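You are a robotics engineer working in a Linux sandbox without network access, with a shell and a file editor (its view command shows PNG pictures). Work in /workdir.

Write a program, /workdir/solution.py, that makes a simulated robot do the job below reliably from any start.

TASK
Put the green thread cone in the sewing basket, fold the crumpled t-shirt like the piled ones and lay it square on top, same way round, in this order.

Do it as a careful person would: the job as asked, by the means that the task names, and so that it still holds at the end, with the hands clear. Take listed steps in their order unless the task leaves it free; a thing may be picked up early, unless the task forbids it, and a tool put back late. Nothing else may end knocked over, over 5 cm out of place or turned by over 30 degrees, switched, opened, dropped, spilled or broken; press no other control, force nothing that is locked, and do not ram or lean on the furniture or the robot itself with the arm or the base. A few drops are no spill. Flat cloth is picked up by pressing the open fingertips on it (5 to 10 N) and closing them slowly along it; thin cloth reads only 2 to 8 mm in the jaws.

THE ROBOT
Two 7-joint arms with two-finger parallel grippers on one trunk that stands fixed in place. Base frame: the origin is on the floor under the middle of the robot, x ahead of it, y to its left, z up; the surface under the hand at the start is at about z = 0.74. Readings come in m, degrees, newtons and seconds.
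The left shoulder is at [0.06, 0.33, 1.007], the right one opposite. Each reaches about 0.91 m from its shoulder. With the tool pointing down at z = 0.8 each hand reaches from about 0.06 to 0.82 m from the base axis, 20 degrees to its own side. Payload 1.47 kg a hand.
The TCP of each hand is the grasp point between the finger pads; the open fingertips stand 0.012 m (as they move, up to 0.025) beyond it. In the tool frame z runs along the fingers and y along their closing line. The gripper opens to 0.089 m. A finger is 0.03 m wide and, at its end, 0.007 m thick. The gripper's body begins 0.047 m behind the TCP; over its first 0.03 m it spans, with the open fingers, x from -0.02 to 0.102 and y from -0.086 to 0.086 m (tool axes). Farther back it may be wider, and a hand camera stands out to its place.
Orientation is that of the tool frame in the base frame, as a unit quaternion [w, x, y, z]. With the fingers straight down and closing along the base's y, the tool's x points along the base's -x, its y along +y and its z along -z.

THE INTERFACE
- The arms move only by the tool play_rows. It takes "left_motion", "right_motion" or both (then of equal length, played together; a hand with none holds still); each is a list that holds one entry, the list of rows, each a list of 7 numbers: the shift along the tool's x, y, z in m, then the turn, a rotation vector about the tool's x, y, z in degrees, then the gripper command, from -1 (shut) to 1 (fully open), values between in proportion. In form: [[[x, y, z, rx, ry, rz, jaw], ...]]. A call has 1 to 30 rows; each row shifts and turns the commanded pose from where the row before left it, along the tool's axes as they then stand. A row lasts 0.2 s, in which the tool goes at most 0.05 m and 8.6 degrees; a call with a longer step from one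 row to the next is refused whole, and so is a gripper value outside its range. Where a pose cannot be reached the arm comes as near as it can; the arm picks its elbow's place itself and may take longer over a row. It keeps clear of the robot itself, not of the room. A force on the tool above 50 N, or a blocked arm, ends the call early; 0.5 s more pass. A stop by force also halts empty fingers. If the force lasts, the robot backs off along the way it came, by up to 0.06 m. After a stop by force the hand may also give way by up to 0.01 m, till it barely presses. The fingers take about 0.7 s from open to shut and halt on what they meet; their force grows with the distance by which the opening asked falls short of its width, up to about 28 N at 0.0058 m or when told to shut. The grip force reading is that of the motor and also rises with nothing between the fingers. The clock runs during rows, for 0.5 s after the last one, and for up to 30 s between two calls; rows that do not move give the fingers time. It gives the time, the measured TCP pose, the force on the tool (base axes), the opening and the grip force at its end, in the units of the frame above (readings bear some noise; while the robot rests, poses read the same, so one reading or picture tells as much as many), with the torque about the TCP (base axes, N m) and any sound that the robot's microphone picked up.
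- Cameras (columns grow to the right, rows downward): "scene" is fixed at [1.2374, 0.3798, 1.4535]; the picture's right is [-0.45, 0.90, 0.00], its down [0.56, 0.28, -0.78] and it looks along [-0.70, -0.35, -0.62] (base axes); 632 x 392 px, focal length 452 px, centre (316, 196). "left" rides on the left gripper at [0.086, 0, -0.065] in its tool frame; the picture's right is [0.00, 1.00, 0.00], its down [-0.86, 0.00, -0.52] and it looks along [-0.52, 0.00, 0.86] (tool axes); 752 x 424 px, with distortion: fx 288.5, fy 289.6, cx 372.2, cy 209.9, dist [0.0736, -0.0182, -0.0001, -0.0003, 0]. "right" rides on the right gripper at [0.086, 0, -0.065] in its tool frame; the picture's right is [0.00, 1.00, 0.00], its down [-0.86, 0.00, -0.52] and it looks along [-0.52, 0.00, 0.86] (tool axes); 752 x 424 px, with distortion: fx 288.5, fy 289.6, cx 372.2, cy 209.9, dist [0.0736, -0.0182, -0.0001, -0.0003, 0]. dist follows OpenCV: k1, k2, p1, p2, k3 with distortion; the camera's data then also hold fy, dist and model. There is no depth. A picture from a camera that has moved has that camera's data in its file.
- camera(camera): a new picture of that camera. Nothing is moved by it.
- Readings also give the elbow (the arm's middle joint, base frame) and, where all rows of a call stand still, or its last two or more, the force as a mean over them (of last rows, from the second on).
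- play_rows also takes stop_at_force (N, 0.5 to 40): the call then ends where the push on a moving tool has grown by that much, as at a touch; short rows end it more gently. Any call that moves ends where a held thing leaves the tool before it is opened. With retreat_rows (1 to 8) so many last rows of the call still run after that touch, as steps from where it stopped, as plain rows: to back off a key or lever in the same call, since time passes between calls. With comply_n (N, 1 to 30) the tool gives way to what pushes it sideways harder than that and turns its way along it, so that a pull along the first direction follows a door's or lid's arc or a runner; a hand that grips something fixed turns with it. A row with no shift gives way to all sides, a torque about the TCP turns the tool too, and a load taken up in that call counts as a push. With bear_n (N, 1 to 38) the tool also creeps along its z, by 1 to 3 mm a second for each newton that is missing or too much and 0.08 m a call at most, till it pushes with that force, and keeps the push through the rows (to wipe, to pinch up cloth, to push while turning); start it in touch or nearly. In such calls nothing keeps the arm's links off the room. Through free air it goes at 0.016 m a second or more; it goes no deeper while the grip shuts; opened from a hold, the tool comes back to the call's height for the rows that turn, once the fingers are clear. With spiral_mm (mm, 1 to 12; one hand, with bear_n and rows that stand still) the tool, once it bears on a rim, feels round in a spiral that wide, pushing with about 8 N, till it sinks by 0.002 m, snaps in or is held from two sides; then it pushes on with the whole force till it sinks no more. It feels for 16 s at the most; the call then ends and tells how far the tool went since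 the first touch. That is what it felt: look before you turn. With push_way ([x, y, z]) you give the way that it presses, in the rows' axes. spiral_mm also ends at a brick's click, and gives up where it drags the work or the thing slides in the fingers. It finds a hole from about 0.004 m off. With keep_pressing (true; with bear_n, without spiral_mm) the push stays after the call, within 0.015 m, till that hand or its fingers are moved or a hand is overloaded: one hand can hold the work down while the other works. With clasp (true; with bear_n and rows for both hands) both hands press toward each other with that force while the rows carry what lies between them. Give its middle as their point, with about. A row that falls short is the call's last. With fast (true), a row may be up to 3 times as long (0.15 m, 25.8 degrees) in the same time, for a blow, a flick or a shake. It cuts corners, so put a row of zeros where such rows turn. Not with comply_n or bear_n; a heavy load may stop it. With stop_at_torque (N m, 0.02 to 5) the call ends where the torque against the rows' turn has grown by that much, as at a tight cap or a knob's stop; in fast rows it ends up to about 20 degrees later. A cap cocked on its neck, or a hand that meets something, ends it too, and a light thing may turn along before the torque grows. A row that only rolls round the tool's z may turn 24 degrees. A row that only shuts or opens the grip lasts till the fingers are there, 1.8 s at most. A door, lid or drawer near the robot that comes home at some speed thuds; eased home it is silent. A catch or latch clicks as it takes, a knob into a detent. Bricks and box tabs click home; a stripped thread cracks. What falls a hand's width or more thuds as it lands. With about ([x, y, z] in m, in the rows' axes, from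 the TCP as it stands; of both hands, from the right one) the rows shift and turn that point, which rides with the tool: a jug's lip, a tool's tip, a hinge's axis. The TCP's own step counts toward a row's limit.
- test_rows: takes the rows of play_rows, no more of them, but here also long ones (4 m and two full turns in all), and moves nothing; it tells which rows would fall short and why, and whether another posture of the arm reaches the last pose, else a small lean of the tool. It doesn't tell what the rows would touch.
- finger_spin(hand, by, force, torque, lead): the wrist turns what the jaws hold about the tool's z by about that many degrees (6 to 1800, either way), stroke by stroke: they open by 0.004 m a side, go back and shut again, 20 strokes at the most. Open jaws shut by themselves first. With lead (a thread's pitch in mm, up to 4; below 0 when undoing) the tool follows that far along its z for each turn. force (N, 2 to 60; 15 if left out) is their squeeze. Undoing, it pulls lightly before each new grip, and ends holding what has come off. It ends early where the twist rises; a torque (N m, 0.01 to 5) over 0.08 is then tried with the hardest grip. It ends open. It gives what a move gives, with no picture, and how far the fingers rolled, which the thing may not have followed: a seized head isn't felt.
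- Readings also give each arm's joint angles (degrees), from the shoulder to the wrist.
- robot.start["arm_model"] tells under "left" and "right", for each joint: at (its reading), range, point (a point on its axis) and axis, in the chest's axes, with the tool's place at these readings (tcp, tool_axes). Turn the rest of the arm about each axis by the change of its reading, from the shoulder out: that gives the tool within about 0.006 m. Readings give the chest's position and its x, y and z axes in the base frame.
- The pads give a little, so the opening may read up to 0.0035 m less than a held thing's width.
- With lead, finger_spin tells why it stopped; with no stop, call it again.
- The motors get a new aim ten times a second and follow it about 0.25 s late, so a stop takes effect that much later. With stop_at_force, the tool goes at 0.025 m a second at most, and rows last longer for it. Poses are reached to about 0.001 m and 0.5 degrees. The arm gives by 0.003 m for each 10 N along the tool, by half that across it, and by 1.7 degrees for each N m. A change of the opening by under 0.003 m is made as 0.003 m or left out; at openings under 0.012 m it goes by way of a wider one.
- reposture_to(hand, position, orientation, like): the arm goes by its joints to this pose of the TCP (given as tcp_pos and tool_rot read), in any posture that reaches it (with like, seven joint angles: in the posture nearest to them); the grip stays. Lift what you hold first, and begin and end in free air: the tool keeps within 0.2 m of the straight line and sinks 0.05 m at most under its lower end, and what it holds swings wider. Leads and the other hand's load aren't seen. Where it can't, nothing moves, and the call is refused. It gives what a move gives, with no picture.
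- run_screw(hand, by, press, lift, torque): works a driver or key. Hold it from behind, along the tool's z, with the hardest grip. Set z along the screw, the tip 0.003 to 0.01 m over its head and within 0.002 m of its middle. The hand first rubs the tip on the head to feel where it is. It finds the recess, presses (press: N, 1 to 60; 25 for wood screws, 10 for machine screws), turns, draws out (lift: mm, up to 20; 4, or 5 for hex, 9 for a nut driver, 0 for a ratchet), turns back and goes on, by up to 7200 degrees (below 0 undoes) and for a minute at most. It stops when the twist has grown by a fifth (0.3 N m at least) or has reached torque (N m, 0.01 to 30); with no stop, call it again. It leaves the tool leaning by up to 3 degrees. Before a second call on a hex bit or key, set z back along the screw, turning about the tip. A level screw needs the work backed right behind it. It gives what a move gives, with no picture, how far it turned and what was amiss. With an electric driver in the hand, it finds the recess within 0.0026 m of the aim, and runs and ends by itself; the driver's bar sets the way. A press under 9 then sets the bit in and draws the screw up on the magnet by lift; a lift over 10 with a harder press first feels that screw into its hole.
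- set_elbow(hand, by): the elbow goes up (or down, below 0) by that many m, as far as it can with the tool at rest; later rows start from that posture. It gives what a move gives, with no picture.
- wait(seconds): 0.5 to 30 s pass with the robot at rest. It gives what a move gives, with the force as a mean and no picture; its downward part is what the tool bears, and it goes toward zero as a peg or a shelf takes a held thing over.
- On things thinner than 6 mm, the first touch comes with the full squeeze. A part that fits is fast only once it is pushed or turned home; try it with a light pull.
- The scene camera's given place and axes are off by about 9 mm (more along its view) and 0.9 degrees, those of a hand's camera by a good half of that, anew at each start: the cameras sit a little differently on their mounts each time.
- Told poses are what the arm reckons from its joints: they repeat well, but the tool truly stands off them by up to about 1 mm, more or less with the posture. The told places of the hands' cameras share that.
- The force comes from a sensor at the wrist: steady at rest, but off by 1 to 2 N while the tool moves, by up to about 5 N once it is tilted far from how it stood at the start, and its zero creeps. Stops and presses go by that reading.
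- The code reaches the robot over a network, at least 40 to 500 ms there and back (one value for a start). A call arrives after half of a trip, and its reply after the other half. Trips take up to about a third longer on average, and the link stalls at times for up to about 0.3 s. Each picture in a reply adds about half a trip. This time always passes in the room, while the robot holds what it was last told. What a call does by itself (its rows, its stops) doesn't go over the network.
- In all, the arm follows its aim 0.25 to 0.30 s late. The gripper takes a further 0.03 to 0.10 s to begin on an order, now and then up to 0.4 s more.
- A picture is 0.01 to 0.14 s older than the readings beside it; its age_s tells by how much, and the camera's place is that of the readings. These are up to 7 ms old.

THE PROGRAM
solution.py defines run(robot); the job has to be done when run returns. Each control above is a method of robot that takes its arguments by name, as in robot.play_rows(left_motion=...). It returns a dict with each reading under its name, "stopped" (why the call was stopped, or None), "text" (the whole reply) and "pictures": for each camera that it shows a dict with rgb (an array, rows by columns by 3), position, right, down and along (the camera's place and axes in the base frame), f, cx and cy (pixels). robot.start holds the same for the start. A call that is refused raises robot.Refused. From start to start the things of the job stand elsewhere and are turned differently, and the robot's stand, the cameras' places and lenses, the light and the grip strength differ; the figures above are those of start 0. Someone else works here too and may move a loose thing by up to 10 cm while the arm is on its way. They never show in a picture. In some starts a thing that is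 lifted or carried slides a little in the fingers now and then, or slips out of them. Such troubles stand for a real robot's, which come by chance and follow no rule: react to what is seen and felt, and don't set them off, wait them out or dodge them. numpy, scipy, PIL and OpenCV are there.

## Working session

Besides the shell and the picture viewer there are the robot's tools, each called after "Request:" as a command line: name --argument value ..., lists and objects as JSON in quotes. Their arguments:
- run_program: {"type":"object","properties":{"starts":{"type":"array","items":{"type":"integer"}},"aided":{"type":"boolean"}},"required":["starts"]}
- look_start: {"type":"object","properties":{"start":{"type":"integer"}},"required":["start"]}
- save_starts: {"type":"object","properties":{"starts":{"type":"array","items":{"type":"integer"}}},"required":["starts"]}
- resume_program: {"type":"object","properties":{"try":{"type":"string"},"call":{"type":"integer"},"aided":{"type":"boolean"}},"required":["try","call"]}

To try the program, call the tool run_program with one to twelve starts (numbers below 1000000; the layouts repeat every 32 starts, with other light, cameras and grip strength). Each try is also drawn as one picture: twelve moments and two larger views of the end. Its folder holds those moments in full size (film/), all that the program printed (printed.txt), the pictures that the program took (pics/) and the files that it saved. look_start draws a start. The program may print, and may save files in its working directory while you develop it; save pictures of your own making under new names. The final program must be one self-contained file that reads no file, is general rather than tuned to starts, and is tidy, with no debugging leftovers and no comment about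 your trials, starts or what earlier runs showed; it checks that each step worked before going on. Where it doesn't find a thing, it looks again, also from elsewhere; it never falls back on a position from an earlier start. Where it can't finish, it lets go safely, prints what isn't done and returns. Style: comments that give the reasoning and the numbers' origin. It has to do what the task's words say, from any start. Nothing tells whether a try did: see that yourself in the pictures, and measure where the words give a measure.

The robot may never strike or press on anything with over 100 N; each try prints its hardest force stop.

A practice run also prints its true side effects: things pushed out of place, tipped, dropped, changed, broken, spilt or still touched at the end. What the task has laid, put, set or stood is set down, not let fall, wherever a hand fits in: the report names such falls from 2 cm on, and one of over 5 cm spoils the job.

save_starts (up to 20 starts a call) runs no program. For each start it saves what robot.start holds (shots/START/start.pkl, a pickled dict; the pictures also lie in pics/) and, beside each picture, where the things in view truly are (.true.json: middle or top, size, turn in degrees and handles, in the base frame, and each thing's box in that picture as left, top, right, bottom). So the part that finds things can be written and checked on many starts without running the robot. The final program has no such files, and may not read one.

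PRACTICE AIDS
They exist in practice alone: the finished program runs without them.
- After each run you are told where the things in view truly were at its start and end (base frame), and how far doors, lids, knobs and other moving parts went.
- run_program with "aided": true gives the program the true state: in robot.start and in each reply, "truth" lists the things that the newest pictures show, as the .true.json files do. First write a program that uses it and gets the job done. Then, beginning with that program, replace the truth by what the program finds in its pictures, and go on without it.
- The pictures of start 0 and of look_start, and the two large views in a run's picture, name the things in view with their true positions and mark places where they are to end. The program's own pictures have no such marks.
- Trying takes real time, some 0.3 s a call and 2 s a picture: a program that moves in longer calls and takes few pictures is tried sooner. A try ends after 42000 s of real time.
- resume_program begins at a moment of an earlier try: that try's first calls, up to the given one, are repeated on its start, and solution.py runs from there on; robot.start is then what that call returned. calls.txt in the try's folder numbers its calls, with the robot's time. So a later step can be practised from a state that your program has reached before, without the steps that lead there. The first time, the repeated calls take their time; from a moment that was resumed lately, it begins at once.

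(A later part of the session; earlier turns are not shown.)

```bash
cd /workdir && cat src/c_shirt.py src/d_bench.py
```

```text
# ----------------------------------------------------------------- the shirt

# The flat shirt as the hand camera measures it, in m from the middle of the hem
# (up the shirt, across it): hem corner, armpit, the cuff's two corners, neck.
HEM, ARMPIT, CUFF, SLEEVE, NECK = np.array([(0.0, 0.153), (0.251, 0.155), (0.234, 0.189), (0.309, 0.236),
                                            (0.426, 0.055)])
LENGTH = NECK[0]
FLOWER = np.array([0.304, 0.0])
PATTERN = np.array([p * (1, -1) for p in (HEM, ARMPIT, CUFF, SLEEVE, NECK)] + [NECK, SLEEVE, CUFF, ARMPIT, HEM])


def sampled(polygon, step):
    """Evenly spaced points round an anticlockwise polygon, and their outward normals."""
    closed = np.vstack([polygon, polygon[:1]])
    run = np.r_[0, np.cumsum(np.linalg.norm(np.diff(closed, axis=0), axis=1))]
    at = np.arange(step / 2, run[-1], step)
    points = np.stack([np.interp(at, run, closed[:, i]) for i in (0, 1)], 1)
    along = np.roll(points, -1, 0) - np.roll(points, 1, 0)
    along /= np.maximum(np.linalg.norm(along, axis=1, keepdims=True), 1e-9)
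    return points, along[:, ::-1] * (1, -1)


class Frame:
    """Places on the table by their distance from an origin, along a way and to its left."""

    def __init__(self, origin, angle):
        self.origin, self.angle = np.array(origin, float), wrap(angle)
        self.up = direction(angle)
        self.left = perp(self.up)

    def turned(self, local):
        return np.asarray(local, float) @ np.array([self.up, self.left])

    def place(self, local):
        return self.origin + self.turned(local)

    def local(self, xy):
        return (np.asarray(xy, float) - self.origin) @ np.array([self.up, self.left]).T


class Corner:
    """A corner of the cloth's outline. share is the part of a disc round it that is cloth: 1/4 at a right angle."""

    def __init__(self, xy, inward, share):
        self.xy, self.inward, self.share = xy, inward, share


class Cloth:
    """The shirt as it lies: its outline and, if it shows, the red dot of its print."""

    def __init__(self, outline, dot):
        self.outline, self.dot = outline, dot
        self.points, self.normals = sampled(gaussian_filter1d(outline, 1.5, axis=0, mode="wrap"), 0.004)
        self.inside = to_place(np.argwhere(filled(outline)[::2, ::2])[:, ::-1] * 2)
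        radius = 0.03
        near = cKDTree(self.inside).query_ball_point(self.points, radius)
        self.shares = np.array([len(n) for n in near]) * (2 * CELL) ** 2 / (np.pi * radius ** 2)
        self.inwards = np.array([unit(self.inside[n].mean(0) - p) for n, p in zip(near, self.points)])

    def corner(self, way, near=None, within=np.inf):
        """The corner that stands out farthest along a way, within a distance of a place; or None."""
        merit = self.points @ unit(way) - 0.15 * self.shares
        if near is not None:
            merit[np.linalg.norm(self.points - near, axis=1) > within] = -np.inf
        i = np.argmax(merit)
        if np.isinf(merit[i]) or (near is not None and self.shares[i] > 0.44):
            return None
        return Corner(self.points[i], self.inwards[i], self.shares[i])

    def extremes(self):
        """The two corners farthest apart, and the one that lies farthest from the line between them."""
        apart = np.linalg.norm(self.points[:, None] - self.points[None], axis=2)
        a, b = self.points[list(np.unravel_index(np.argmax(apart), apart.shape))]
        aside = max((self.corner(side * perp(b - a)) for side in (1, -1)), key=lambda c: abs((c.xy - a) @ perp(b - a)))
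        return self.corner(a - b), self.corner(b - a), aside


class Fit:
    """The flat pattern laid over the cloth so that as much of its edge as possible runs along the cloth's."""

    STEP = 0.008
    points, normals = sampled(PATTERN, STEP)

    def __init__(self, cloth, guess=None):
        self.cloth = cloth
        # An edge point counts as near only if it also faces the same way.
        self.tree = cKDTree(np.c_[cloth.points, 0.015 * cloth.normals])
        self.frame = max((self.refined(frame) for frame in ([guess] if guess else self.guesses())), key=self.score)
        self.on_edge = self.nearest(self.frame)[0] < 0.011

    def guesses(self):
        """Each pair of like-facing edge points votes for a place of the pattern, at each of 72 angles."""
        centre = np.array([0.55 * LENGTH, 0.0])
        low = middle(self.cloth.outline) - 0.3
        votes = []
        for angle in range(0, 360, 5):
            frame = Frame((0, 0), angle)
            i, j = np.nonzero(frame.turned(self.normals) @ self.cloth.normals.T > 0.94)
            cells = (self.cloth.points[j] - frame.turned(self.points - centre)[i] - low) / 0.01
            count = np.histogram2d(*cells.T, bins=60, range=[(0, 60)] * 2)[0].astype(np.float32)
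            count = cv2.GaussianBlur(count, (0, 0), 0.8)
            peaks = np.argwhere((count == cv2.dilate(count, np.ones((5, 5)))) & (count > 0.6 * count.max()))
            votes += [(count[tuple(p)], low + 0.01 * (p + 0.5) - frame.turned(centre), angle) for p in peaks]
        votes.sort(key=lambda vote: -vote[0])
        return [Frame(origin, angle) for _, origin, angle in votes[:60]]

    def nearest(self, frame):
        return self.tree.query(np.c_[frame.place(self.points), 0.015 * frame.turned(self.normals)])

    def refined(self, frame):
        for reach in (0.016, 0.013, 0.010, 0.008, 0.008):
            apart, j = self.nearest(frame)
            weight = 1 / (1 + (apart / reach) ** 4)
            arm, normal = frame.turned(self.points), frame.turned(self.normals)
            A = np.c_[normal, arm[:, 0] * normal[:, 1] - arm[:, 1] * normal[:, 0]]
            miss = ((self.cloth.points[j] - frame.origin - arm) * normal).sum(1)
            step = np.linalg.solve(A.T @ (A * weight[:, None]) + np.diag([0.5, 0.5, 0.02]), A.T @ (miss * weight))
            frame = Frame(frame.origin + step[:2], frame.angle + np.degrees(step[2]))
        return frame

    def area_outside(self, frame):
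        """Cloth more than 0.01 m outside of the pattern, in square metres."""
        local = frame.local(self.cloth.inside[::4])
        apart, j = cKDTree(self.points).query(local)
        out = (apart > 0.01) & (((local - self.points[j]) * self.normals[j]).sum(1) > 0)
        return out.sum() * 4 * (2 * CELL) ** 2

    def shows_print(self, frame):
        return self.cloth.dot is not None and dist(self.cloth.dot, frame.place(FLOWER)) < 0.03

    def score(self, frame):
        edge = (1 / (1 + (self.nearest(frame)[0] / 0.01) ** 4)).sum() * self.STEP
        return edge - 15 * self.area_outside(frame) + 0.15 * self.shows_print(frame)

    def share(self, where):
        """The part of the pattern's edge, where a condition on (up, across) holds, that was found."""
        return self.on_edge[where(*self.points.T)].mean()

    def face_up(self):
        """Whether the front is on top; None if the chest is not spread out enough to tell."""
        chest = self.frame.place([FLOWER + (0.06, 0.0), FLOWER + (0.0, 0.05), FLOWER - (0.0, 0.05)])
        if min(depth_in(self.cloth.outline, p) for p in chest) < 0.0:
            return None
        return True if self.shows_print(self.frame) else False if self.cloth.dot is None else None

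    def hem_corner(self, side):
        return self.cloth.corner(self.frame.turned((-1, side)), self.frame.place(HEM * (1, side)), 0.05)

    def sleeve_tip(self, side):
        return self.cloth.corner(self.frame.turned((0.35, side)), self.frame.place(SLEEVE * (1, side)), 0.07)

    def side_share(self, side, low, high):
        return self.share(lambda up, across: (up > low) & (up < high) & (side * across > 0.05))

    def shows_hem(self):
        return (self.share(lambda up, across: up < 0.002) > 0.7
                and min(self.side_share(side, 0.002, 0.1) for side in (1, -1)) > 0.7)

    def shows_sleeves(self):
        """One sleeve and its shoulder in full are enough to tell where the other one's tip is."""
        return self.score(self.frame) > 0.55 and (
            max(self.side_share(side, CUFF[0], LENGTH) for side in (1, -1)) > 0.55 or self.shows_hem())


# ------------------------------------------------------------- the workplace

BASKET_HEIGHT, CONE_HEIGHT = 0.05, 0.086      # as the cameras measure them
# The ray, in the tool's axes, through the middle of that part of a hand camera's
# picture which the open fingers leave free (rows 0 to 268), and the camera's place.
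FREE_RAY, CAMERA = unit((-0.325, 0.0, 0.98)), np.array([0.086, 0.0, -0.065])


def nearer_hand(xy):
    return "left" if xy[1] > 0.1 else "right"


class Pile:
    def __init__(self, centre, up, length, width, dot):
        self.centre, self.up, self.length, self.width, self.dot = centre, up, length, width, dot
        self.outline = rectangle(centre, up, length, width)


class Bench:
    """Knows where things are, and moves the hands among them."""

    def __init__(self, robot):
        self.arms = Arms(robot)
        self.fix = {hand: np.zeros(6) for hand in HANDS}
        self.table = 0.74                     # until a hand has felt it
        self.pile_level = self.table + 0.035  # of the pile's print, until the camera has measured it
        self.pile = self.basket = None
        self.edge = 0.3
        self.centre = np.array([0.55, 0.0])   # of the free room between basket and pile

    @property
    def pile_top(self):
        """The pile's rounded edges and its collar stand a little higher than its print."""
        return self.pile_level + 0.008

    # ---- moving

    def obstacles(self):
        """Outlines with the height of their tops."""
        found = [(self.pile.outline, self.pile_top)] if self.pile else []
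        if self.basket is not None:
            found += [(self.basket, self.table + BASKET_HEIGHT),
                      (rectangle(middle(self.basket), direction(0), 0.07, 0.07), self.table + CONE_HEIGHT + 0.01)]
        return found

    def clear(self, s):
        """Whether the hand keeps off table, pile and basket in this pose."""
        points = hand_points(s)
        if points[4:, 2].min() < self.table + 0.02:
            return False
        for outline, top in self.obstacles():
            for i, p in enumerate(points):
                margin = 0.001 if i < 4 else 0.008
                if p[2] < top + margin - 0.006 and depth_in(outline, p) > -margin:
                    return False
        return True

    def rest(self, hand):
        """A pose beside the work, out of the other arm's way and out of its camera's."""
        y = SIDE[hand] * max(0.3, SIDE[hand] * self.centre[1] + 0.37)
        return pose((0.42, y), self.table + 0.3, 180.0 + 25 * SIDE[hand], gap=OPEN)

    def go_alone(self, hand, goal):
        """Take one hand to a pose, and the other to rest: farther out than usual if the first needs the room."""
        other, busy = OTHER[hand], arm_balls(hand, goal)
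        aside = self.rest(other)
        for _ in range(4):
            if gap_between(busy, arm_balls(other, aside)) < 0.08:
                aside[XY] += (-0.02, 0.05 * SIDE[other])
        self.go(**{hand: goal, other: aside})

    def raised(self, hand, s):
        return within_reach(hand, changed(s, z=max(s[Z], self.table + 0.15)))

    def routes(self, goals):
        """Ways to the goals over the things on the table: directly or by way of rest, both at once or in turn."""
        def orders(legs):
            yield [dict(zip(legs, poses)) for poses in zip(*legs.values())]
            for hands in itertools.permutations(legs) if len(legs) == 2 else ():
                yield [{hand: s} for hand in hands for s in legs[hand]]

        at = self.arms.at
        leave = {h: [self.raised(h, at[h]), self.rest(h)] for h in goals}
        arrive = {h: [self.raised(h, s), s] for h, s in goals.items()}
        for stations in itertools.chain(orders({h: leave[h][:1] + arrive[h] for h in goals}),
                                        (a + b for a in orders(leave) for b in orders(arrive))):
            paths = {h: [at[h]] for h in goals}
            for station in stations:
                for hand, path in paths.items():
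                    path.append(station.get(hand, path[-1]))
            yield {h: path[1:] for h, path in paths.items()}

    def go(self, **goals):
        """Take empty hands to poses."""
        arms = self.arms
        for attempt in range(2):
            for paths in self.routes(goals):
                if arms.feasible(**paths):
                    arms.move(**paths)
                    for hand, goal in goals.items():
                        if goal[Z] > self.table + 0.22:
                            arms.untwist(hand)
                    return
            if attempt == 0:
                # Long moves can wind an arm up; it is unwound at its resting place.
                arms.move(**{h: [self.raised(h, arms.at[h])] for h in goals})
                for hand in HANDS:
                    if not arms.holds(hand):
                        arms.reset(hand, self.rest(hand))
        raise Trouble("no way for the %s hand" % " and the ".join(goals))

    def grips(self, hand, xy, way, gap, z=None, slack=45):
        """Poses that pinch at xy, closing along way or up to slack degrees off it, each with a cost; the best first.

        The hand leans only about its closing line, so that both fingertips touch."""
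        found = []
        for twist in range(-slack, slack + 1, 15):
            for yaw in yaws_closing_along(hand, xy, direction(heading(way) + twist)):
                for lean in (-20, -10, 0, 10, 20, 30, 40):
                    camera = -direction(yaw)
                    s = pose(xy + camera * 0.012 * np.clip(lean / 20, -1, 1), 0.0, yaw, lean * camera, gap)
                    s[Z] = (self.table if z is None else z) + 0.001 + 0.8 * finger_drop(s)
                    cost = abs(twist) + 0.8 * abs(lean) + 0.15 * yaw_strain(hand, s) - 8 * SIDE[hand] * camera[1]
                    if reachable(hand, s) and yaw_strain(hand, s) < 150:
                        found.append((cost, s))
        return [(cost, s) for cost, s in sorted(found, key=lambda option: option[0]) if self.clear(s)]

    def best_pair(self, options):
        """Of each hand's paths, listed with their costs, the cheapest two that leave the arms room; or None."""
        left, right = ([(cost, path, [arm_balls(hand, s) for s in path]) for cost, path in options[hand][:50]]
                       for hand in HANDS)
        for a, b in sorted(itertools.product(left, right), key=lambda pair: pair[0][0] + pair[1][0]):
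            if all(gap_between(*balls) > 0.022 for balls in zip(a[2], b[2])):
                return a[0] + b[0], {"left": a[1], "right": b[1]}
        return None

    def press(self, **goals):
        """Lower hands the last bit on to the cloth; one that meets a thick layer stays on top of it."""
        arms = self.arms
        while goals and arms.move(touch=12.0, **{h: [s] for h, s in goals.items()}):
            del goals[max(goals, key=lambda h: arms.force(h)[2])]

    def pinch(self, grips, ends=None):
        """Press the open fingertips on the cloth and shut them; with ends, the hands slide there as they shut."""
        arms = self.arms
        self.go(**{h: changed(s, z=s[Z] + 0.02) for h, s in grips.items()})
        self.press(**grips)
        paths = {}
        for hand in grips:
            s = arms.at[hand]
            shift = ends[hand][XY] - grips[hand][XY] if ends else np.zeros(2)
            paths[hand] = [changed(s, xy=s[XY] + shift * k, gap=s[GAP] * (1 - k)) for k in (0.25, 0.5, 0.75, 1, 1)]
        arms.move(**{h: path if ends else path[-1:] for h, path in paths.items()})
        if not all(arms.holds(hand) for hand in grips):
            raise Trouble("a hand missed the cloth")

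    def release(self, *hands):
        """Open a little and draw the fingers straight out of the cloth."""
        paths = {}
        for hand in hands:
            s = changed(self.arms.at[hand], gap=0.03)
            out = within_reach(hand, backed(s, 0.05))
            paths[hand] = [s, out, within_reach(hand, changed(out, z=out[Z] + 0.06))]
        self.arms.move(step=0.03, **paths)

    def let_go(self):
        """After a mishap: put down what the hands hold, and take them to their resting places."""
        arms = self.arms
        for hand in HANDS:
            try:
                if arms.holds(hand):
                    s = arms.at[hand]
                    xy = np.clip(s[XY], self.centre - (0.1, 0.1), self.centre + (0.02, 0.1))
                    if s[Z] > self.table + 0.06:
                        arms.move(**{hand: [within_reach(hand, changed(s, xy=xy, z=self.table + 0.13, lean=(0, 0)))]})
                        arms.move(touch=5.0, **{hand: [changed(arms.at[hand], z=self.table + 0.02)]})
                s = changed(arms.at[hand], gap=max(arms.width(hand) + 0.02, 0.03))
                s[GAP] = min(s[GAP], OPEN)
                arms.move(**{hand: [s, s, within_reach(hand, changed(s, z=max(s[Z], self.table + 0.15)))]})
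                arms.reset(hand, self.rest(hand))
            except (Trouble, arms.robot.Refused):
                continue

    # ---- looking

    def view(self, hand):
        return View(self.arms.picture(hand), self.fix[hand])

    def look_pose(self, hand, xy, distance):
        """A pose that has a place in the middle of the camera's free view, as near straight down as the arm reaches."""
        out = unit(xy - SHOULDER[hand][:2])
        for extra in (0, 4, -4, 8, -8, 12, -12, 16, -16, 20, -20, 25, -25, 30, -30, 40):
            s = pose((0, 0), 0, 180.0, np.array([18.0, 0.0]) + extra * out, OPEN)
            s[:3] = np.r_[xy, self.table] - axes(s) @ (distance * FREE_RAY + CAMERA - (0, 0, TIP))
            if SPAN_MIN + 0.05 < span(hand, s) < SPAN_MAX - 0.02:
                return s
        raise Trouble("the %s camera can't be brought over a place" % hand)

    def look(self, hand, xy, distance=0.6):
        goal = self.look_pose(hand, np.asarray(xy), distance)
        if self.arms.holds(OTHER[hand]):
            self.go(**{hand: goal})
        else:
            self.go_alone(hand, goal)
        return self.view(hand)

    def see_basket(self, view):
        """Update the basket's outline, if the picture shows all of it: its rim is a full rectangle."""
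        for outline in patches(view.map(self.table + BASKET_HEIGHT), BLUE, 0.012):
            centre, way, length, width = box_around(outline)
            if 0.16 < length < 0.24 and 0.12 < width < 0.2 and view.shows(outline, self.table + BASKET_HEIGHT):
                self.basket = rectangle(centre, way, length, width)
                return True
        return False

    def see_pile(self, view):
        """Update the pile: a yellow rectangle with the print's red dot in its middle and green words under that."""
        rgb = view.map(self.pile_level)
        for outline in patches(rgb, YELLOW, 0.03):
            centre, way, length, width = box_around(outline)
            dot = mark_on(rgb, outline, RED, 15)
            if (dot is not None and dist(dot, centre) < 0.04 and length < 0.3
                    and area(outline) > 0.82 * length * width and view.shows(outline, self.pile_level)):
                words = words_on(rgb, outline)
                if abs(way @ unit(dot - words)) < 0.7:
                    way, length, width = perp(way), width, length
                self.pile = Pile(centre, way * np.sign(way @ (dot - words)), length, width, dot)
                return True
        return False

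    def cloth_in(self, view, height=0.005):
        """The largest piece of yellow on the table that is not the pile, or None."""
        z = self.table + height
        rgb = view.map(z)
        rgb[:max(0, int(to_cell((self.edge - 0.06, 0))[1]))] = 0
        corners = [np.r_[p, level] for p in self.pile.outline for level in (self.table, self.pile_top)]
        hidden = cv2.convexHull(view.places(view.pixels(corners), z).astype(np.float32))[:, 0]
        rgb[morph(filled(hidden), cv2.MORPH_DILATE, 0.004)] = 0
        near = [o for o in patches(rgb, YELLOW, 0.004) if dist(middle(o), self.centre) < 0.45]
        return Cloth(near[0], mark_on(rgb, near[0], RED, 15)) if near else None

    def look_at_cloth(self, xy=None, distance=0.64, height=0.005):
        """Look at the shirt; again, and from farther off, if a part of it is out of the picture."""
        xy = self.centre if xy is None else xy
        for attempt in range(3):
            view = self.look("right", xy, min(distance + 0.05 * attempt, 0.72))
            cloth = self.cloth_in(view, height)
            if cloth and (attempt == 2 or view.shows(cloth.outline, self.table + height)):
                return cloth
            xy = (cloth.outline.min(0) + cloth.outline.max(0)) / 2 if cloth else self.centre - (0.1 * attempt, 0.1)
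        raise Trouble("the shirt is not to be seen")

    # ---- getting to know the place

    def survey(self):
        """Find basket, pile and the table's near edge, and the free room between them."""
        arms = self.arms
        for hand in HANDS:
            arms.reset(hand, pose((0.45, 0.26 * SIDE[hand] - 0.04), self.table + 0.46, 180.0, (22, 0)))
        for hand, see, y in (("left", self.see_basket, 0.38), ("right", self.see_pile, -0.4)):
            for place in ((0.55, y), (0.7, y), (0.4, y), (0.55, y / 2), (0.55, 1.4 * y)):
                self.go(**{hand: self.look_pose(hand, np.array(place), 0.68)})
                if see(self.view(hand)):
                    break
            else:
                raise Trouble("the %s is not to be seen" % ("basket" if hand == "left" else "pile"))
        self.centre[1] = (self.basket[:, 1].min() + self.pile.outline[:, 1].max()) / 2
        self.calibrate()
        view = self.look("right", (0.45, self.centre[1]), 0.64)
        self.edge = near_edge(view.map(self.table), (0.55, self.centre[1]))
        self.centre[0] = self.hem_line() + LENGTH / 2

    def hem_line(self):
        """The x where the flat shirt begins: on the table, and not so near that the arms are cramped."""
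        return max(self.edge + 0.02, 0.34)

    def folding_place(self):
        """Where the flat shirt is to lie: clear of pile and basket, and as near the middle as that allows.

        Each side is folded by both hands, so each arm has to reach across to the other's hem corner."""
        def cost(frame):
            inside = max(depth_in(outline, p) for outline, _ in self.obstacles() for p in frame.place(Fit.points[::3]))
            return (10 * max(0.0, inside + 0.025) + abs(frame.origin[1]) + 0.3 * abs(frame.place(FLOWER)[1])
                    + 0.003 * abs(frame.angle))

        return min((Frame((max(self.edge + 0.02 + HEM[1] * abs(direction(angle)[1]), self.hem_line()), y), angle)
                    for angle in range(-20, 21, 5) for y in self.centre[1] + np.arange(-0.15, 0.151, 0.01)), key=cost)

    def calibrate(self):
        """Find how the right camera sits on its mount, and the pile's height, from views of the pile's red dot."""
        dot = np.r_[self.pile.dot, self.pile_level]
        facing = 180.0 + heading(dot[:2] - SHOULDER["right"][:2])
        seen = []
        for turn, height, aside in ((0, 0.36, 0.12), (-80, 0.34, 0.0), (-80, 0.13, 0.0), (0, 0.13, 0.0),
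                                    (80, 0.13, 0.0), (80, 0.34, 0.0), (0, 0.36, -0.12)):
            s = pose(dot[:2] + aside * direction(facing - 90), dot[2] + height, facing + turn, gap=OPEN)
            self.go(right=within_reach("right", s))
            view = View(self.arms.picture("right"))
            pixel = view.spot(RED, dot, 0.04)
            if pixel is not None:
                seen.append((view, pixel))

        def misses(x):
            for view, _ in seen:
                view.mount(x[:6])
            # In units of the errors to expect: half a pixel; 5 mm and 0.01 rad on the mount; 0.02 m for the dot.
            return np.r_[np.ravel([view.pixels(x[6:]) - pixel for view, pixel in seen]) / 0.5,
                         x[:3] / 0.005, x[3:6] / 0.01, (x[6:] - dot) / 0.02]

        if len(seen) >= 4:
            x = least_squares(misses, np.r_[np.zeros(6), dot], loss="soft_l1", x_scale=0.01).x
            self.fix["right"], self.pile_level = x[:6], x[8]
        self.see_pile(self.look("right", self.pile.centre, 0.45))
```

```bash
cd /workdir && cat src/f_spread.py src/g_fold.py
```

```text
# ------------------------------------------------------- spreading the shirt

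HEM_GRIP, INSET = "diagonal", 0.014


class Hold:
    """Two corners to lift the shirt by, how far it hangs under them, and how far apart they can be at most."""

    def __init__(self, kind, corners, drop, widest, left_first=None):
        self.kind, self.corners, self.drop, self.widest = kind, corners, drop, widest
        self.left_first = left_first      # whether the first corner is meant for the left hand; None: either


class Spreader:
    """Brings the shirt to lie flat and face down, its hem toward the robot.

    Hung from any two points and trailed on to the table, it shows true corners on its far side. From those it
    gets to the sleeves' tips; hung from them it shows its hem, and hung from that it falls flat."""

    def __init__(self, bench):
        self.bench, self.arms = bench, bench.arms
        self.history = []                 # the kinds of hold so far

    def drag_out(self, corners):
        """Hang the shirt from one corner, so that it comes undone, and trail it across the table."""
        bench, arms = self.bench, self.arms
        options = [(30 * rank + cost, hand, grip) for rank, corner in enumerate(corners) for hand in HANDS
                   for cost, grip in bench.grips(hand, corner.xy + INSET * corner.inward, corner.inward, 0.04, slack=90)]
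        if not options:
            raise Trouble("no corner of the shirt is within reach")
        _, hand, grip = min(options, key=lambda option: option[0])
        side = SIDE[hand]
        bench.go_alone(hand, bench.raised(hand, grip))
        bench.pinch({hand: grip})
        x, y, yaw = bench.hem_line() + 0.12, bench.centre[1], 180.0 + 20 * side
        # The shirt is 0.5 m at its longest.
        path = [changed(arms.at[hand], z=bench.table + 0.15),
                pose((x, y - 0.14 * side), bench.table + 0.52, yaw, (20, -25 * side)),
                pose((x, y + 0.15 * side), bench.table + 0.07, yaw, (5, -15 * side)),
                pose((x, y + 0.2 * side), bench.table + 0.025, yaw, (0, -10 * side))]
        arms.move(**{hand: [within_reach(hand, s) for s in path]})
        bench.release(hand)

    def holds(self, cloth, fit):
        """Ways to lift the shirt, the most promising first."""
        face_up, last = fit.face_up(), self.history[-1:]
        # Laid face down with its hem near, the shirt has its left side (+1) in the left hand.
        left_first = None if face_up is None else not face_up
        found = []
        if fit.shows_hem():
            found.append(Hold("hem", [fit.hem_corner(side) for side in (1, -1)], LENGTH, 2 * HEM[1], left_first))
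        if fit.shows_sleeves():
            sleeves = Hold("sleeves", [fit.sleeve_tip(side) for side in (1, -1)], 0.33, 2 * SLEEVE[1], left_first)
            found.insert(len(found) if last == ["sleeves"] or face_up is None else 0, sleeves)
        a, b, apex = cloth.extremes()
        a, b = sorted((a, b), key=lambda corner: corner.share - 0.5 * dist(corner.xy, apex.xy))
        # After a lay, the corners farthest apart are those just let go: they would only give the same again.
        pairs = [(a, b), (apex, a), (apex, b)] if last in ([], ["drag"], ["mishap"]) else [(apex, a), (apex, b)]
        if self.history[-3:] != ["corners"] * 3:
            found += [Hold("corners", pair, 0.38, 0.5) for pair in pairs if dist(pair[0].xy, pair[1].xy) > 0.22]
        return [hold for hold in found if None not in hold.corners]

    def grips_for(self, kind, left, right):
        bench, line = self.bench, unit(left.xy - right.xy)
        if line[1] < -0.25:               # the arms would cross
            return None
        options = {}
        for hand, corner in (("left", left), ("right", right)):
            if kind == "hem" and HEM_GRIP == "along":
                up = perp(line) * np.sign(perp(line) @ corner.inward)
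                grips = bench.grips(hand, corner.xy - 0.018 * SIDE[hand] * line + 0.003 * up, line, 0.04, slack=45)
            else:
                grips = bench.grips(hand, corner.xy + INSET * corner.inward, corner.inward, 0.04, slack=90)
            # The hands will turn with the line between them till that lies square to the robot.
            options[hand] = sorted(((cost + 0.4 * max(0.0, abs(s[YAW] - wrap(heading(line) - 90.0) - 180.0) - 60),
                                     [s, bench.raised(hand, s)]) for cost, s in grips),
                                   key=lambda option: option[0])
        return bench.best_pair(options)

    def take(self, hold):
        """Pinch both corners. Returns whether each is in the hand that it is meant for; None if out of reach."""
        options = []
        for first in (True, False):
            pair = self.grips_for(hold.kind, *(hold.corners if first else hold.corners[::-1]))
            if pair:
                options.append((hold.left_first not in (None, first), *pair))
        if not options:
            return None
        swapped, _, paths = min(options, key=lambda option: option[:2])
        self.bench.pinch({hand: path[0] for hand, path in paths.items()})
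        return not swapped

    def poses(self, xy, height, half, yaws, lean, angle=0.0):
        """Both hands either side of a point."""
        across = direction(angle + 90)
        found = {}
        for hand in HANDS:
            out = SIDE[hand] * across
            s = within_reach(hand, pose(xy + half * out, self.bench.table + height, yaws[hand] + angle,
                                        lean * direction(angle) - (12 if half < 0.13 else 3) * out))
            plain = 180.0 + azimuth(hand, s)
            s[YAW] = np.clip(s[YAW], plain - 120, plain + 120)
            while not self.bench.clear(s):
                s[Z] += 0.005
            found[hand] = s
        return found

    def through(self, *stations, **options):
        return self.arms.move(**{hand: [poses[hand] for poses in stations] for hand in HANDS}, **options)

    def lift(self):
        """Raise both hands off the table; returns half their distance and their yaws for a square lay."""
        at = self.arms.at
        line = at["left"][:3] - at["right"][:3]
        angle, half = wrap(heading(line) - 90.0), max(0.46 * np.linalg.norm(line), 0.09)
        yaws = {hand: at[hand][YAW] - angle for hand in HANDS}
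        top = max(self.bench.table + 0.13, *(at[hand][Z] for hand in HANDS))
        stations = [{hand: within_reach(hand, changed(at[hand], xy=at[hand][XY] - 0.04 * SIDE[hand] * line[:2], z=top))
                     for hand in HANDS}]
        if abs(angle) > 45:
            # With one hand behind the other, they come side by side before they go higher.
            stations.append(self.poses(at["right"][XY] + line[:2] / 2, 0.16, half, yaws, 0, 35 * np.sign(angle)))
        self.through(*stations, step=0.035)
        return half, yaws

    def lay(self, hold):
        """Hang the shirt between the hands, draw it taut, and trail it on to the table toward the robot."""
        bench, arms, drop = self.bench, self.arms, hold.drop
        frame = bench.folding_place() if hold.kind == "hem" else Frame((bench.hem_line(), bench.centre[1]), 0.0)
        half, yaws = self.lift()
        near, far = 0.012, drop + 0.04
        while any(far_out(h, frame.place((far, SIDE[h] * half)), bench.table + drop + 0.02) for h in HANDS):
            far -= 0.01
        high = self.poses(frame.place((far, 0)), drop + 0.02, half, yaws, 15, frame.angle)
        between = (arms.at["left"][XY] + arms.at["right"][XY]) / 2
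        self.through(self.poses((between + 2 * frame.place((far, 0))) / 3, drop, half, yaws, 15, frame.angle), high)
        # Slack cloth pulls with under 1 N; taut, the force rises at once.
        self.through({h: changed(s, xy=frame.place((far, SIDE[h] * max(hold.widest / 2, half)))) for h, s in high.items()},
                     step=0.005, touch=2.5)
        if not all(arms.holds(hand) for hand in HANDS):
            raise Trouble("the shirt slipped out of a hand")
        half = dist(arms.at["left"][XY], arms.at["right"][XY]) / 2 - 0.004
        self.through(*(self.poses(frame.place((near + k * (far - near), 0)), height, half, yaws, 30, frame.angle)
                       for k, height in ((0.55, 0.55 * drop), (0.1, 0.045), (0.0, 0.016))), step=0.035)
        bench.release(*HANDS)

    def change_hands(self, hold):
        """Turn the shirt about: put the corners down one behind the other, and take each with the other hand."""
        bench = self.bench
        half, yaws = self.lift()
        near = bench.hem_line() + 0.03
        half = min(half, (0.72 - near) / 2)              # either hand can pinch as far out as x = 0.72 m
        side = -1.0 if bench.centre[1] > 0 else 1.0      # they go to the side nearer to the robot's middle
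        end = np.array([near + half, bench.centre[1] + 0.12 * side])
        start = end - (0, 0.24 * side)
        angle = 84.0 * side
        self.through(self.poses(start, 0.28, half, yaws, 0, angle / 2), self.poses(start, 0.25, half, yaws, 0, angle),
                     self.poses(end, 0.02, half, yaws, 0, angle))
        put = {hand: self.arms.at[hand][XY].copy() for hand in HANDS}
        bench.release(*HANDS)
        cloth = bench.look_at_cloth()
        corners = [cloth.corner(put[hand] - start, put[hand], 0.06) for hand in ("right", "left")]
        if None in corners or not self.take(Hold(hold.kind, corners, hold.drop, hold.widest, True)):
            raise Trouble("the shirt could not be taken the other way round")

    def is_flat(self, fit):
        """Face down, both sides straight, at its full length (the hem may be curled) and with both sleeves out."""
        local = fit.frame.local(fit.cloth.points)
        tips = [fit.sleeve_tip(side) for side in (1, -1)]
        # A sleeve's true tip is sharp; where it is tucked under, the outline is round or the corner lies too low.
        sleeves_out = all(tip and tip.share < 0.39 and abs(fit.frame.local(tip.xy)[1]) > 0.175
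                          and fit.frame.local(tip.xy)[0] > local[:, 0].max() - 0.14 for tip in tips)
        return (fit.face_up() is False and abs(wrap(fit.frame.angle)) < 35 and np.ptp(local[:, 0]) > LENGTH - 0.035
                and min(fit.side_share(side, 0.04, 0.2) for side in (1, -1)) > 0.7 and sleeves_out)

    def step(self, cloth, fit):
        """Lift the shirt once and lay it down again; returns the kind of hold."""
        a, b, apex = cloth.extremes()
        if dist(a.xy, b.xy) < 0.28:
            # A heap is taken where it is nearest.
            self.drag_out([cloth.corner((-1, 0)), a, b, apex])
            return "drag"
        for hold in self.holds(cloth, fit):
            as_meant = self.take(hold)
            if as_meant is not None:
                if hold.kind == "sleeves" and not as_meant:
                    self.change_hands(hold)
                self.lay(hold)
                return hold.kind
        self.drag_out([a, b, apex] if self.history[-1:] == ["drag"] else [apex, a, b])
        return "drag"

    def run(self):
        bench = self.bench
        for _ in range(10):
            try:
                cloth = bench.look_at_cloth()
                fit = Fit(cloth)
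                if self.is_flat(fit):
                    return fit
                self.history.append(self.step(cloth, fit))
            except Trouble:
                self.history.append("mishap")
                bench.let_go()
        raise Trouble("the shirt could not be spread out")


# --------------------------------------------------------- folding and piling

SIDE_GRIP, SIDE_BITE, END_LEAN, SWEEP, SCOOP, BITE, PUT_LEAN = "across", 0.022, 25, 0.02, 45, 0.03, 60


class Folder:
    def __init__(self, bench, fit):
        self.bench, self.arms, self.fit = bench, bench.arms, fit

    def arcs(self, hand, start, goal, crease, inward, height, along=False, pull=0.0):
        """Paths, with their costs, that pinch the cloth at start and carry it over a crease to the goal."""
        bench, gap, options = self.bench, 0.04, []
        before, after = (crease - start) @ inward, (goal - crease) @ inward
        aside = (goal - start) - ((goal - start) @ inward) * inward
        for cost, grip in bench.grips(hand, start, perp(inward) if along else inward, gap, slack=30):
            # The inner finger stays where it presses and the outer one sweeps the edge up to it.
            closing = axes(grip)[:2, 1]
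            opened = grip if along else changed(grip, xy=grip[XY] - closing * np.sign(closing @ inward) * (gap / 2 - 0.002))
            shut = changed(grip, gap=0.0)
            drawn = changed(shut, xy=grip[XY] - pull * inward, z=grip[Z] + 0.004)
            for lean in ({END_LEAN, 0} if bench.clear(opened) else ()):
                path = [drawn]
                for k in np.linspace(0, 1, 7)[1:]:
                    # The radius grows to the full length of the flap on the way up, which draws out any pleat.
                    share = min(1.0, 2 * k)
                    radius = before + (after - before) * share
                    path.append(changed(shut, xy=drawn[XY] + share * aside + inward * (before - radius * np.cos(np.pi * k)),
                                        z=grip[Z] + 0.85 * radius * np.sin(np.pi * k) + height * k,
                                        lean=grip[LEAN] - lean * k * inward))
                path += [changed(path[-1], gap=0.02), changed(path[-1], xy=path[-1][XY] + SWEEP * inward, gap=0.02)]
                if any(far_out(hand, s[XY], s[Z]) for s in path):
                    continue
                try:
                    path = [within_reach(hand, s) for s in path]
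                except Trouble:
                    continue
                if max(yaw_strain(hand, s) for s in path) < 135 and all(bench.clear(s) for s in path):
                    options.append((cost + END_LEAN - lean, [opened, shut] + path))
        return sorted(options, key=lambda option: option[0])

    def fold(self, plans):
        """Make a fold with both hands, by the cheapest of the plans."""
        bench, arms = self.bench, self.arms
        plans = [plan for plan in map(bench.best_pair, plans) if plan]
        if not plans:
            raise Trouble("an edge of the shirt is out of reach")
        paths = min(plans, key=lambda plan: plan[0])[1]
        bench.pinch({h: path[0] for h, path in paths.items()}, {h: path[1] for h, path in paths.items()})
        arms.move(step=0.022, **{h: path[2:-2] for h, path in paths.items()})
        arms.picture("scene")
        if not all(arms.holds(hand) for hand in HANDS):
            raise Trouble("the shirt slipped out of a hand")
        if SWEEP:
            arms.move(step=0.01, **{h: [path[-2], path[-2], path[-1]] for h, path in paths.items()})
        bench.release(*HANDS)

    def fold_side(self, side):
        fit, half = self.fit, self.bench.pile.width / 2
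        local = fit.frame.local(fit.cloth.points)
        # The hem may be curled, so lengths count from the collar.
        frame = Frame(fit.frame.place((local[abs(local[:, 1]) < 0.09, 0].max() - LENGTH, 0)), fit.frame.angle)
        inward, crease = -side * frame.left, frame.place((0, side * half))
        hem, tip = fit.hem_corner(side), fit.sleeve_tip(side)
        if hem is None or tip is None:
            raise Trouble("a side of the shirt is in disorder")
        along = SIDE_GRIP == "along"
        bite = 0.008 if along else SIDE_BITE
        up, across = frame.local(hem.xy)[0] + 0.018, HEM[1] - bite
        corner = (frame.place((up, side * across)), frame.place((up, side * (2 * half - across))), crease, inward, 0.011, along)
        sleeve = (tip.xy + 0.024 * tip.inward, frame.place((SLEEVE[0] - 0.003, side * (2 * half - SLEEVE[1] + 0.028))),
                  crease, inward, 0.018)
        self.fold([{hand: self.arcs(hand, *sleeve), OTHER[hand]: self.arcs(OTHER[hand], *corner)} for hand in HANDS])
        self.fit = Fit(self.bench.look_at_cloth(frame.place((0.21, 0)), 0.55), fit.frame)

    def strip(self, cloth, frame):
        """The frame along the middle of the cloth between its two long edges, from its near end; its length and width."""
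        local, facing = frame.local(cloth.points), cloth.normals @ frame.left
        low, high = local[:, 0].min(), local[:, 0].max()
        inner = (local[:, 0] > low + 0.02) & (local[:, 0] < high - 0.04)
        left, right = (np.polyfit(*local[inner & (side * facing > 0.7)].T, 1) for side in (1, -1))
        slope, offset = (left + right) / 2
        frame = Frame(frame.place((low, offset + slope * low)), frame.angle + np.degrees(np.arctan(slope)))
        local = frame.local(cloth.points)
        end = np.median(local[(cloth.normals @ frame.up < -0.7) & (local[:, 0] < 0.04), 0])
        return (Frame(frame.place((end, 0)), frame.angle), local[:, 0].max() - end,
                np.polyval(left - right, (low + high) / 2))

    def fold_across(self):
        bench = self.bench
        frame, length, width = self.strip(self.fit.cloth, self.fit.frame)
        crease, bite = length - bench.pile.length, 0.026
        # Far out the hands would lie too flat, so the shirt is first drawn nearer, its hem over the table's edge if need be.
        pull = np.clip(max(dist(frame.place((2 * crease, SIDE[h] * 0.06)), SHOULDER[h][:2]) for h in HANDS) - 0.75, 0.0, 0.13)
        self.fold([{h: self.arcs(h, frame.place((bite, SIDE[h] * (width / 2 - 0.028))),
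                                 frame.place((2 * crease - bite, SIDE[h] * (width / 2 - 0.03))),
                                 frame.place((crease, 0)), frame.up, 0.024, pull=pull) for h in HANDS}])
        return Frame(frame.place((crease - pull, 0)), frame.angle)

    def pile_up(self, frame):
        bench, arms = self.bench, self.arms
        bench.see_pile(bench.look("right", bench.pile.centre, 0.45))
        cloth = bench.look_at_cloth(frame.place((0.11, 0)), 0.42, 0.012)
        frame, length, width = self.strip(cloth, frame)
        end, up, pile = frame.origin, frame.up, bench.pile

        def scoop(low_finger, z, way, yaw, lean, gap):
            """The pose that has the tip of the lower finger's pad at a place."""
            s = pose(low_finger, z + 0.001, yaw, lean * way, gap)
            s[XY] += way * gap / 2 * np.cos(np.radians(lean))
            s[Z] += finger_drop(s)
            return s

        yaw = 270.0 + frame.angle
        if SCOOP:
            lean = next(l for l in range(SCOOP, -30, -5) if span("right", scoop(end - 0.02 * up, bench.table, up, yaw, l, 0.06)) > 0.19)
            bench.go(right=changed(scoop(end - 0.02 * up, bench.table + 0.03, up, yaw, lean, 0.06)), left=bench.rest("left"))
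            arms.move(step=0.012, right=[scoop(end - 0.02 * up, bench.table, up, yaw, lean, 0.06), scoop(end + 0.005 * up, bench.table, up, yaw, lean, 0.06)]
                      + [scoop(end + (0.005 + k * (BITE - 0.01)) * up, bench.table, up, yaw, lean, 0.06 * (1 - k)) for k in (0.2, 0.4, 0.6, 0.75, 0.9)])
            arms.move(right=[changed(arms.at["right"], gap=0.0)])
        else:
            grip = within_reach("right", pose(end + BITE * up, bench.table + 0.003, yaw))
            bench.pinch({"right": changed(grip, xy=grip[XY] - 0.025 * up, gap=0.055)}, {"right": grip})
        bench.view("right")
        if not arms.holds("right"):
            raise Trouble("the hand missed the folded shirt")
        s, length, top = arms.at["right"], length - 0.01, bench.pile_top
        near = pile.centre - pile.up * (pile.length / 2 - 0.012)
        turned = 90.0 + heading(pile.up)
        hang = top + length + 0.02
        path = [changed(s, xy=s[XY] + 0.02 * up, z=s[Z] + 0.07), changed(s, xy=s[XY] + 0.1 * up, z=s[Z] + 0.18, lean=(0, 0)),
                changed(s, xy=s[XY] + 0.12 * up, z=hang, lean=(0, 0))]
        arms.move(step=0.03, right=[within_reach("right", p) for p in path])
        arms.picture("scene")
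        path = [pose((s[XY] + 0.12 * up + pile.centre) / 2, hang, (yaw + turned) / 2),
                pose(near + pile.up * (length + 0.02), hang, turned, 10 * pile.up)]
        arms.move(step=0.03, right=[within_reach("right", p) for p in path])
        arms.picture("scene")
        for final in range(PUT_LEAN, -46, -15):
            last = pose(near, top + 0.02, turned, final * pile.up)
            down = [within_reach("right", pose(near + pile.up * (0.5 * length + 0.015), top + 0.5 * length + 0.01, turned, 0.7 * final * pile.up)),
                    pose(near + pile.up * 0.025, last[Z] + 0.012, turned, final * pile.up), last]
            out = changed(last, xy=last[XY] - 0.03 * pile.up, z=last[Z] + 0.012, gap=0.03)
            away = [changed(last, gap=0.03)] * 3 + [out, changed(out, z=out[Z] + 0.03), within_reach("right", changed(out, z=out[Z] + 0.1))]
            if span("right", out) > 0.17 and arms.feasible(right=down + away):
                break
        arms.move(step=0.022, right=down)
        arms.picture("scene")
        arms.move(step=0.02, right=away)
        bench.look("right", pile.centre, 0.42)
        bench.look("right", pile.centre, 0.25)
        arms.picture("scene")

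    def run(self):
        for side in (1, -1):
            self.fold_side(side)
        self.pile_up(self.fold_across())


def run(robot):
    bench = Bench(robot)
    try:
        bench.survey()
        ConeJob(bench).run()
        Folder(bench, Spreader(bench).run()).run()
    except Trouble as trouble:
        print("Not done:", trouble)
    bench.let_go()
```

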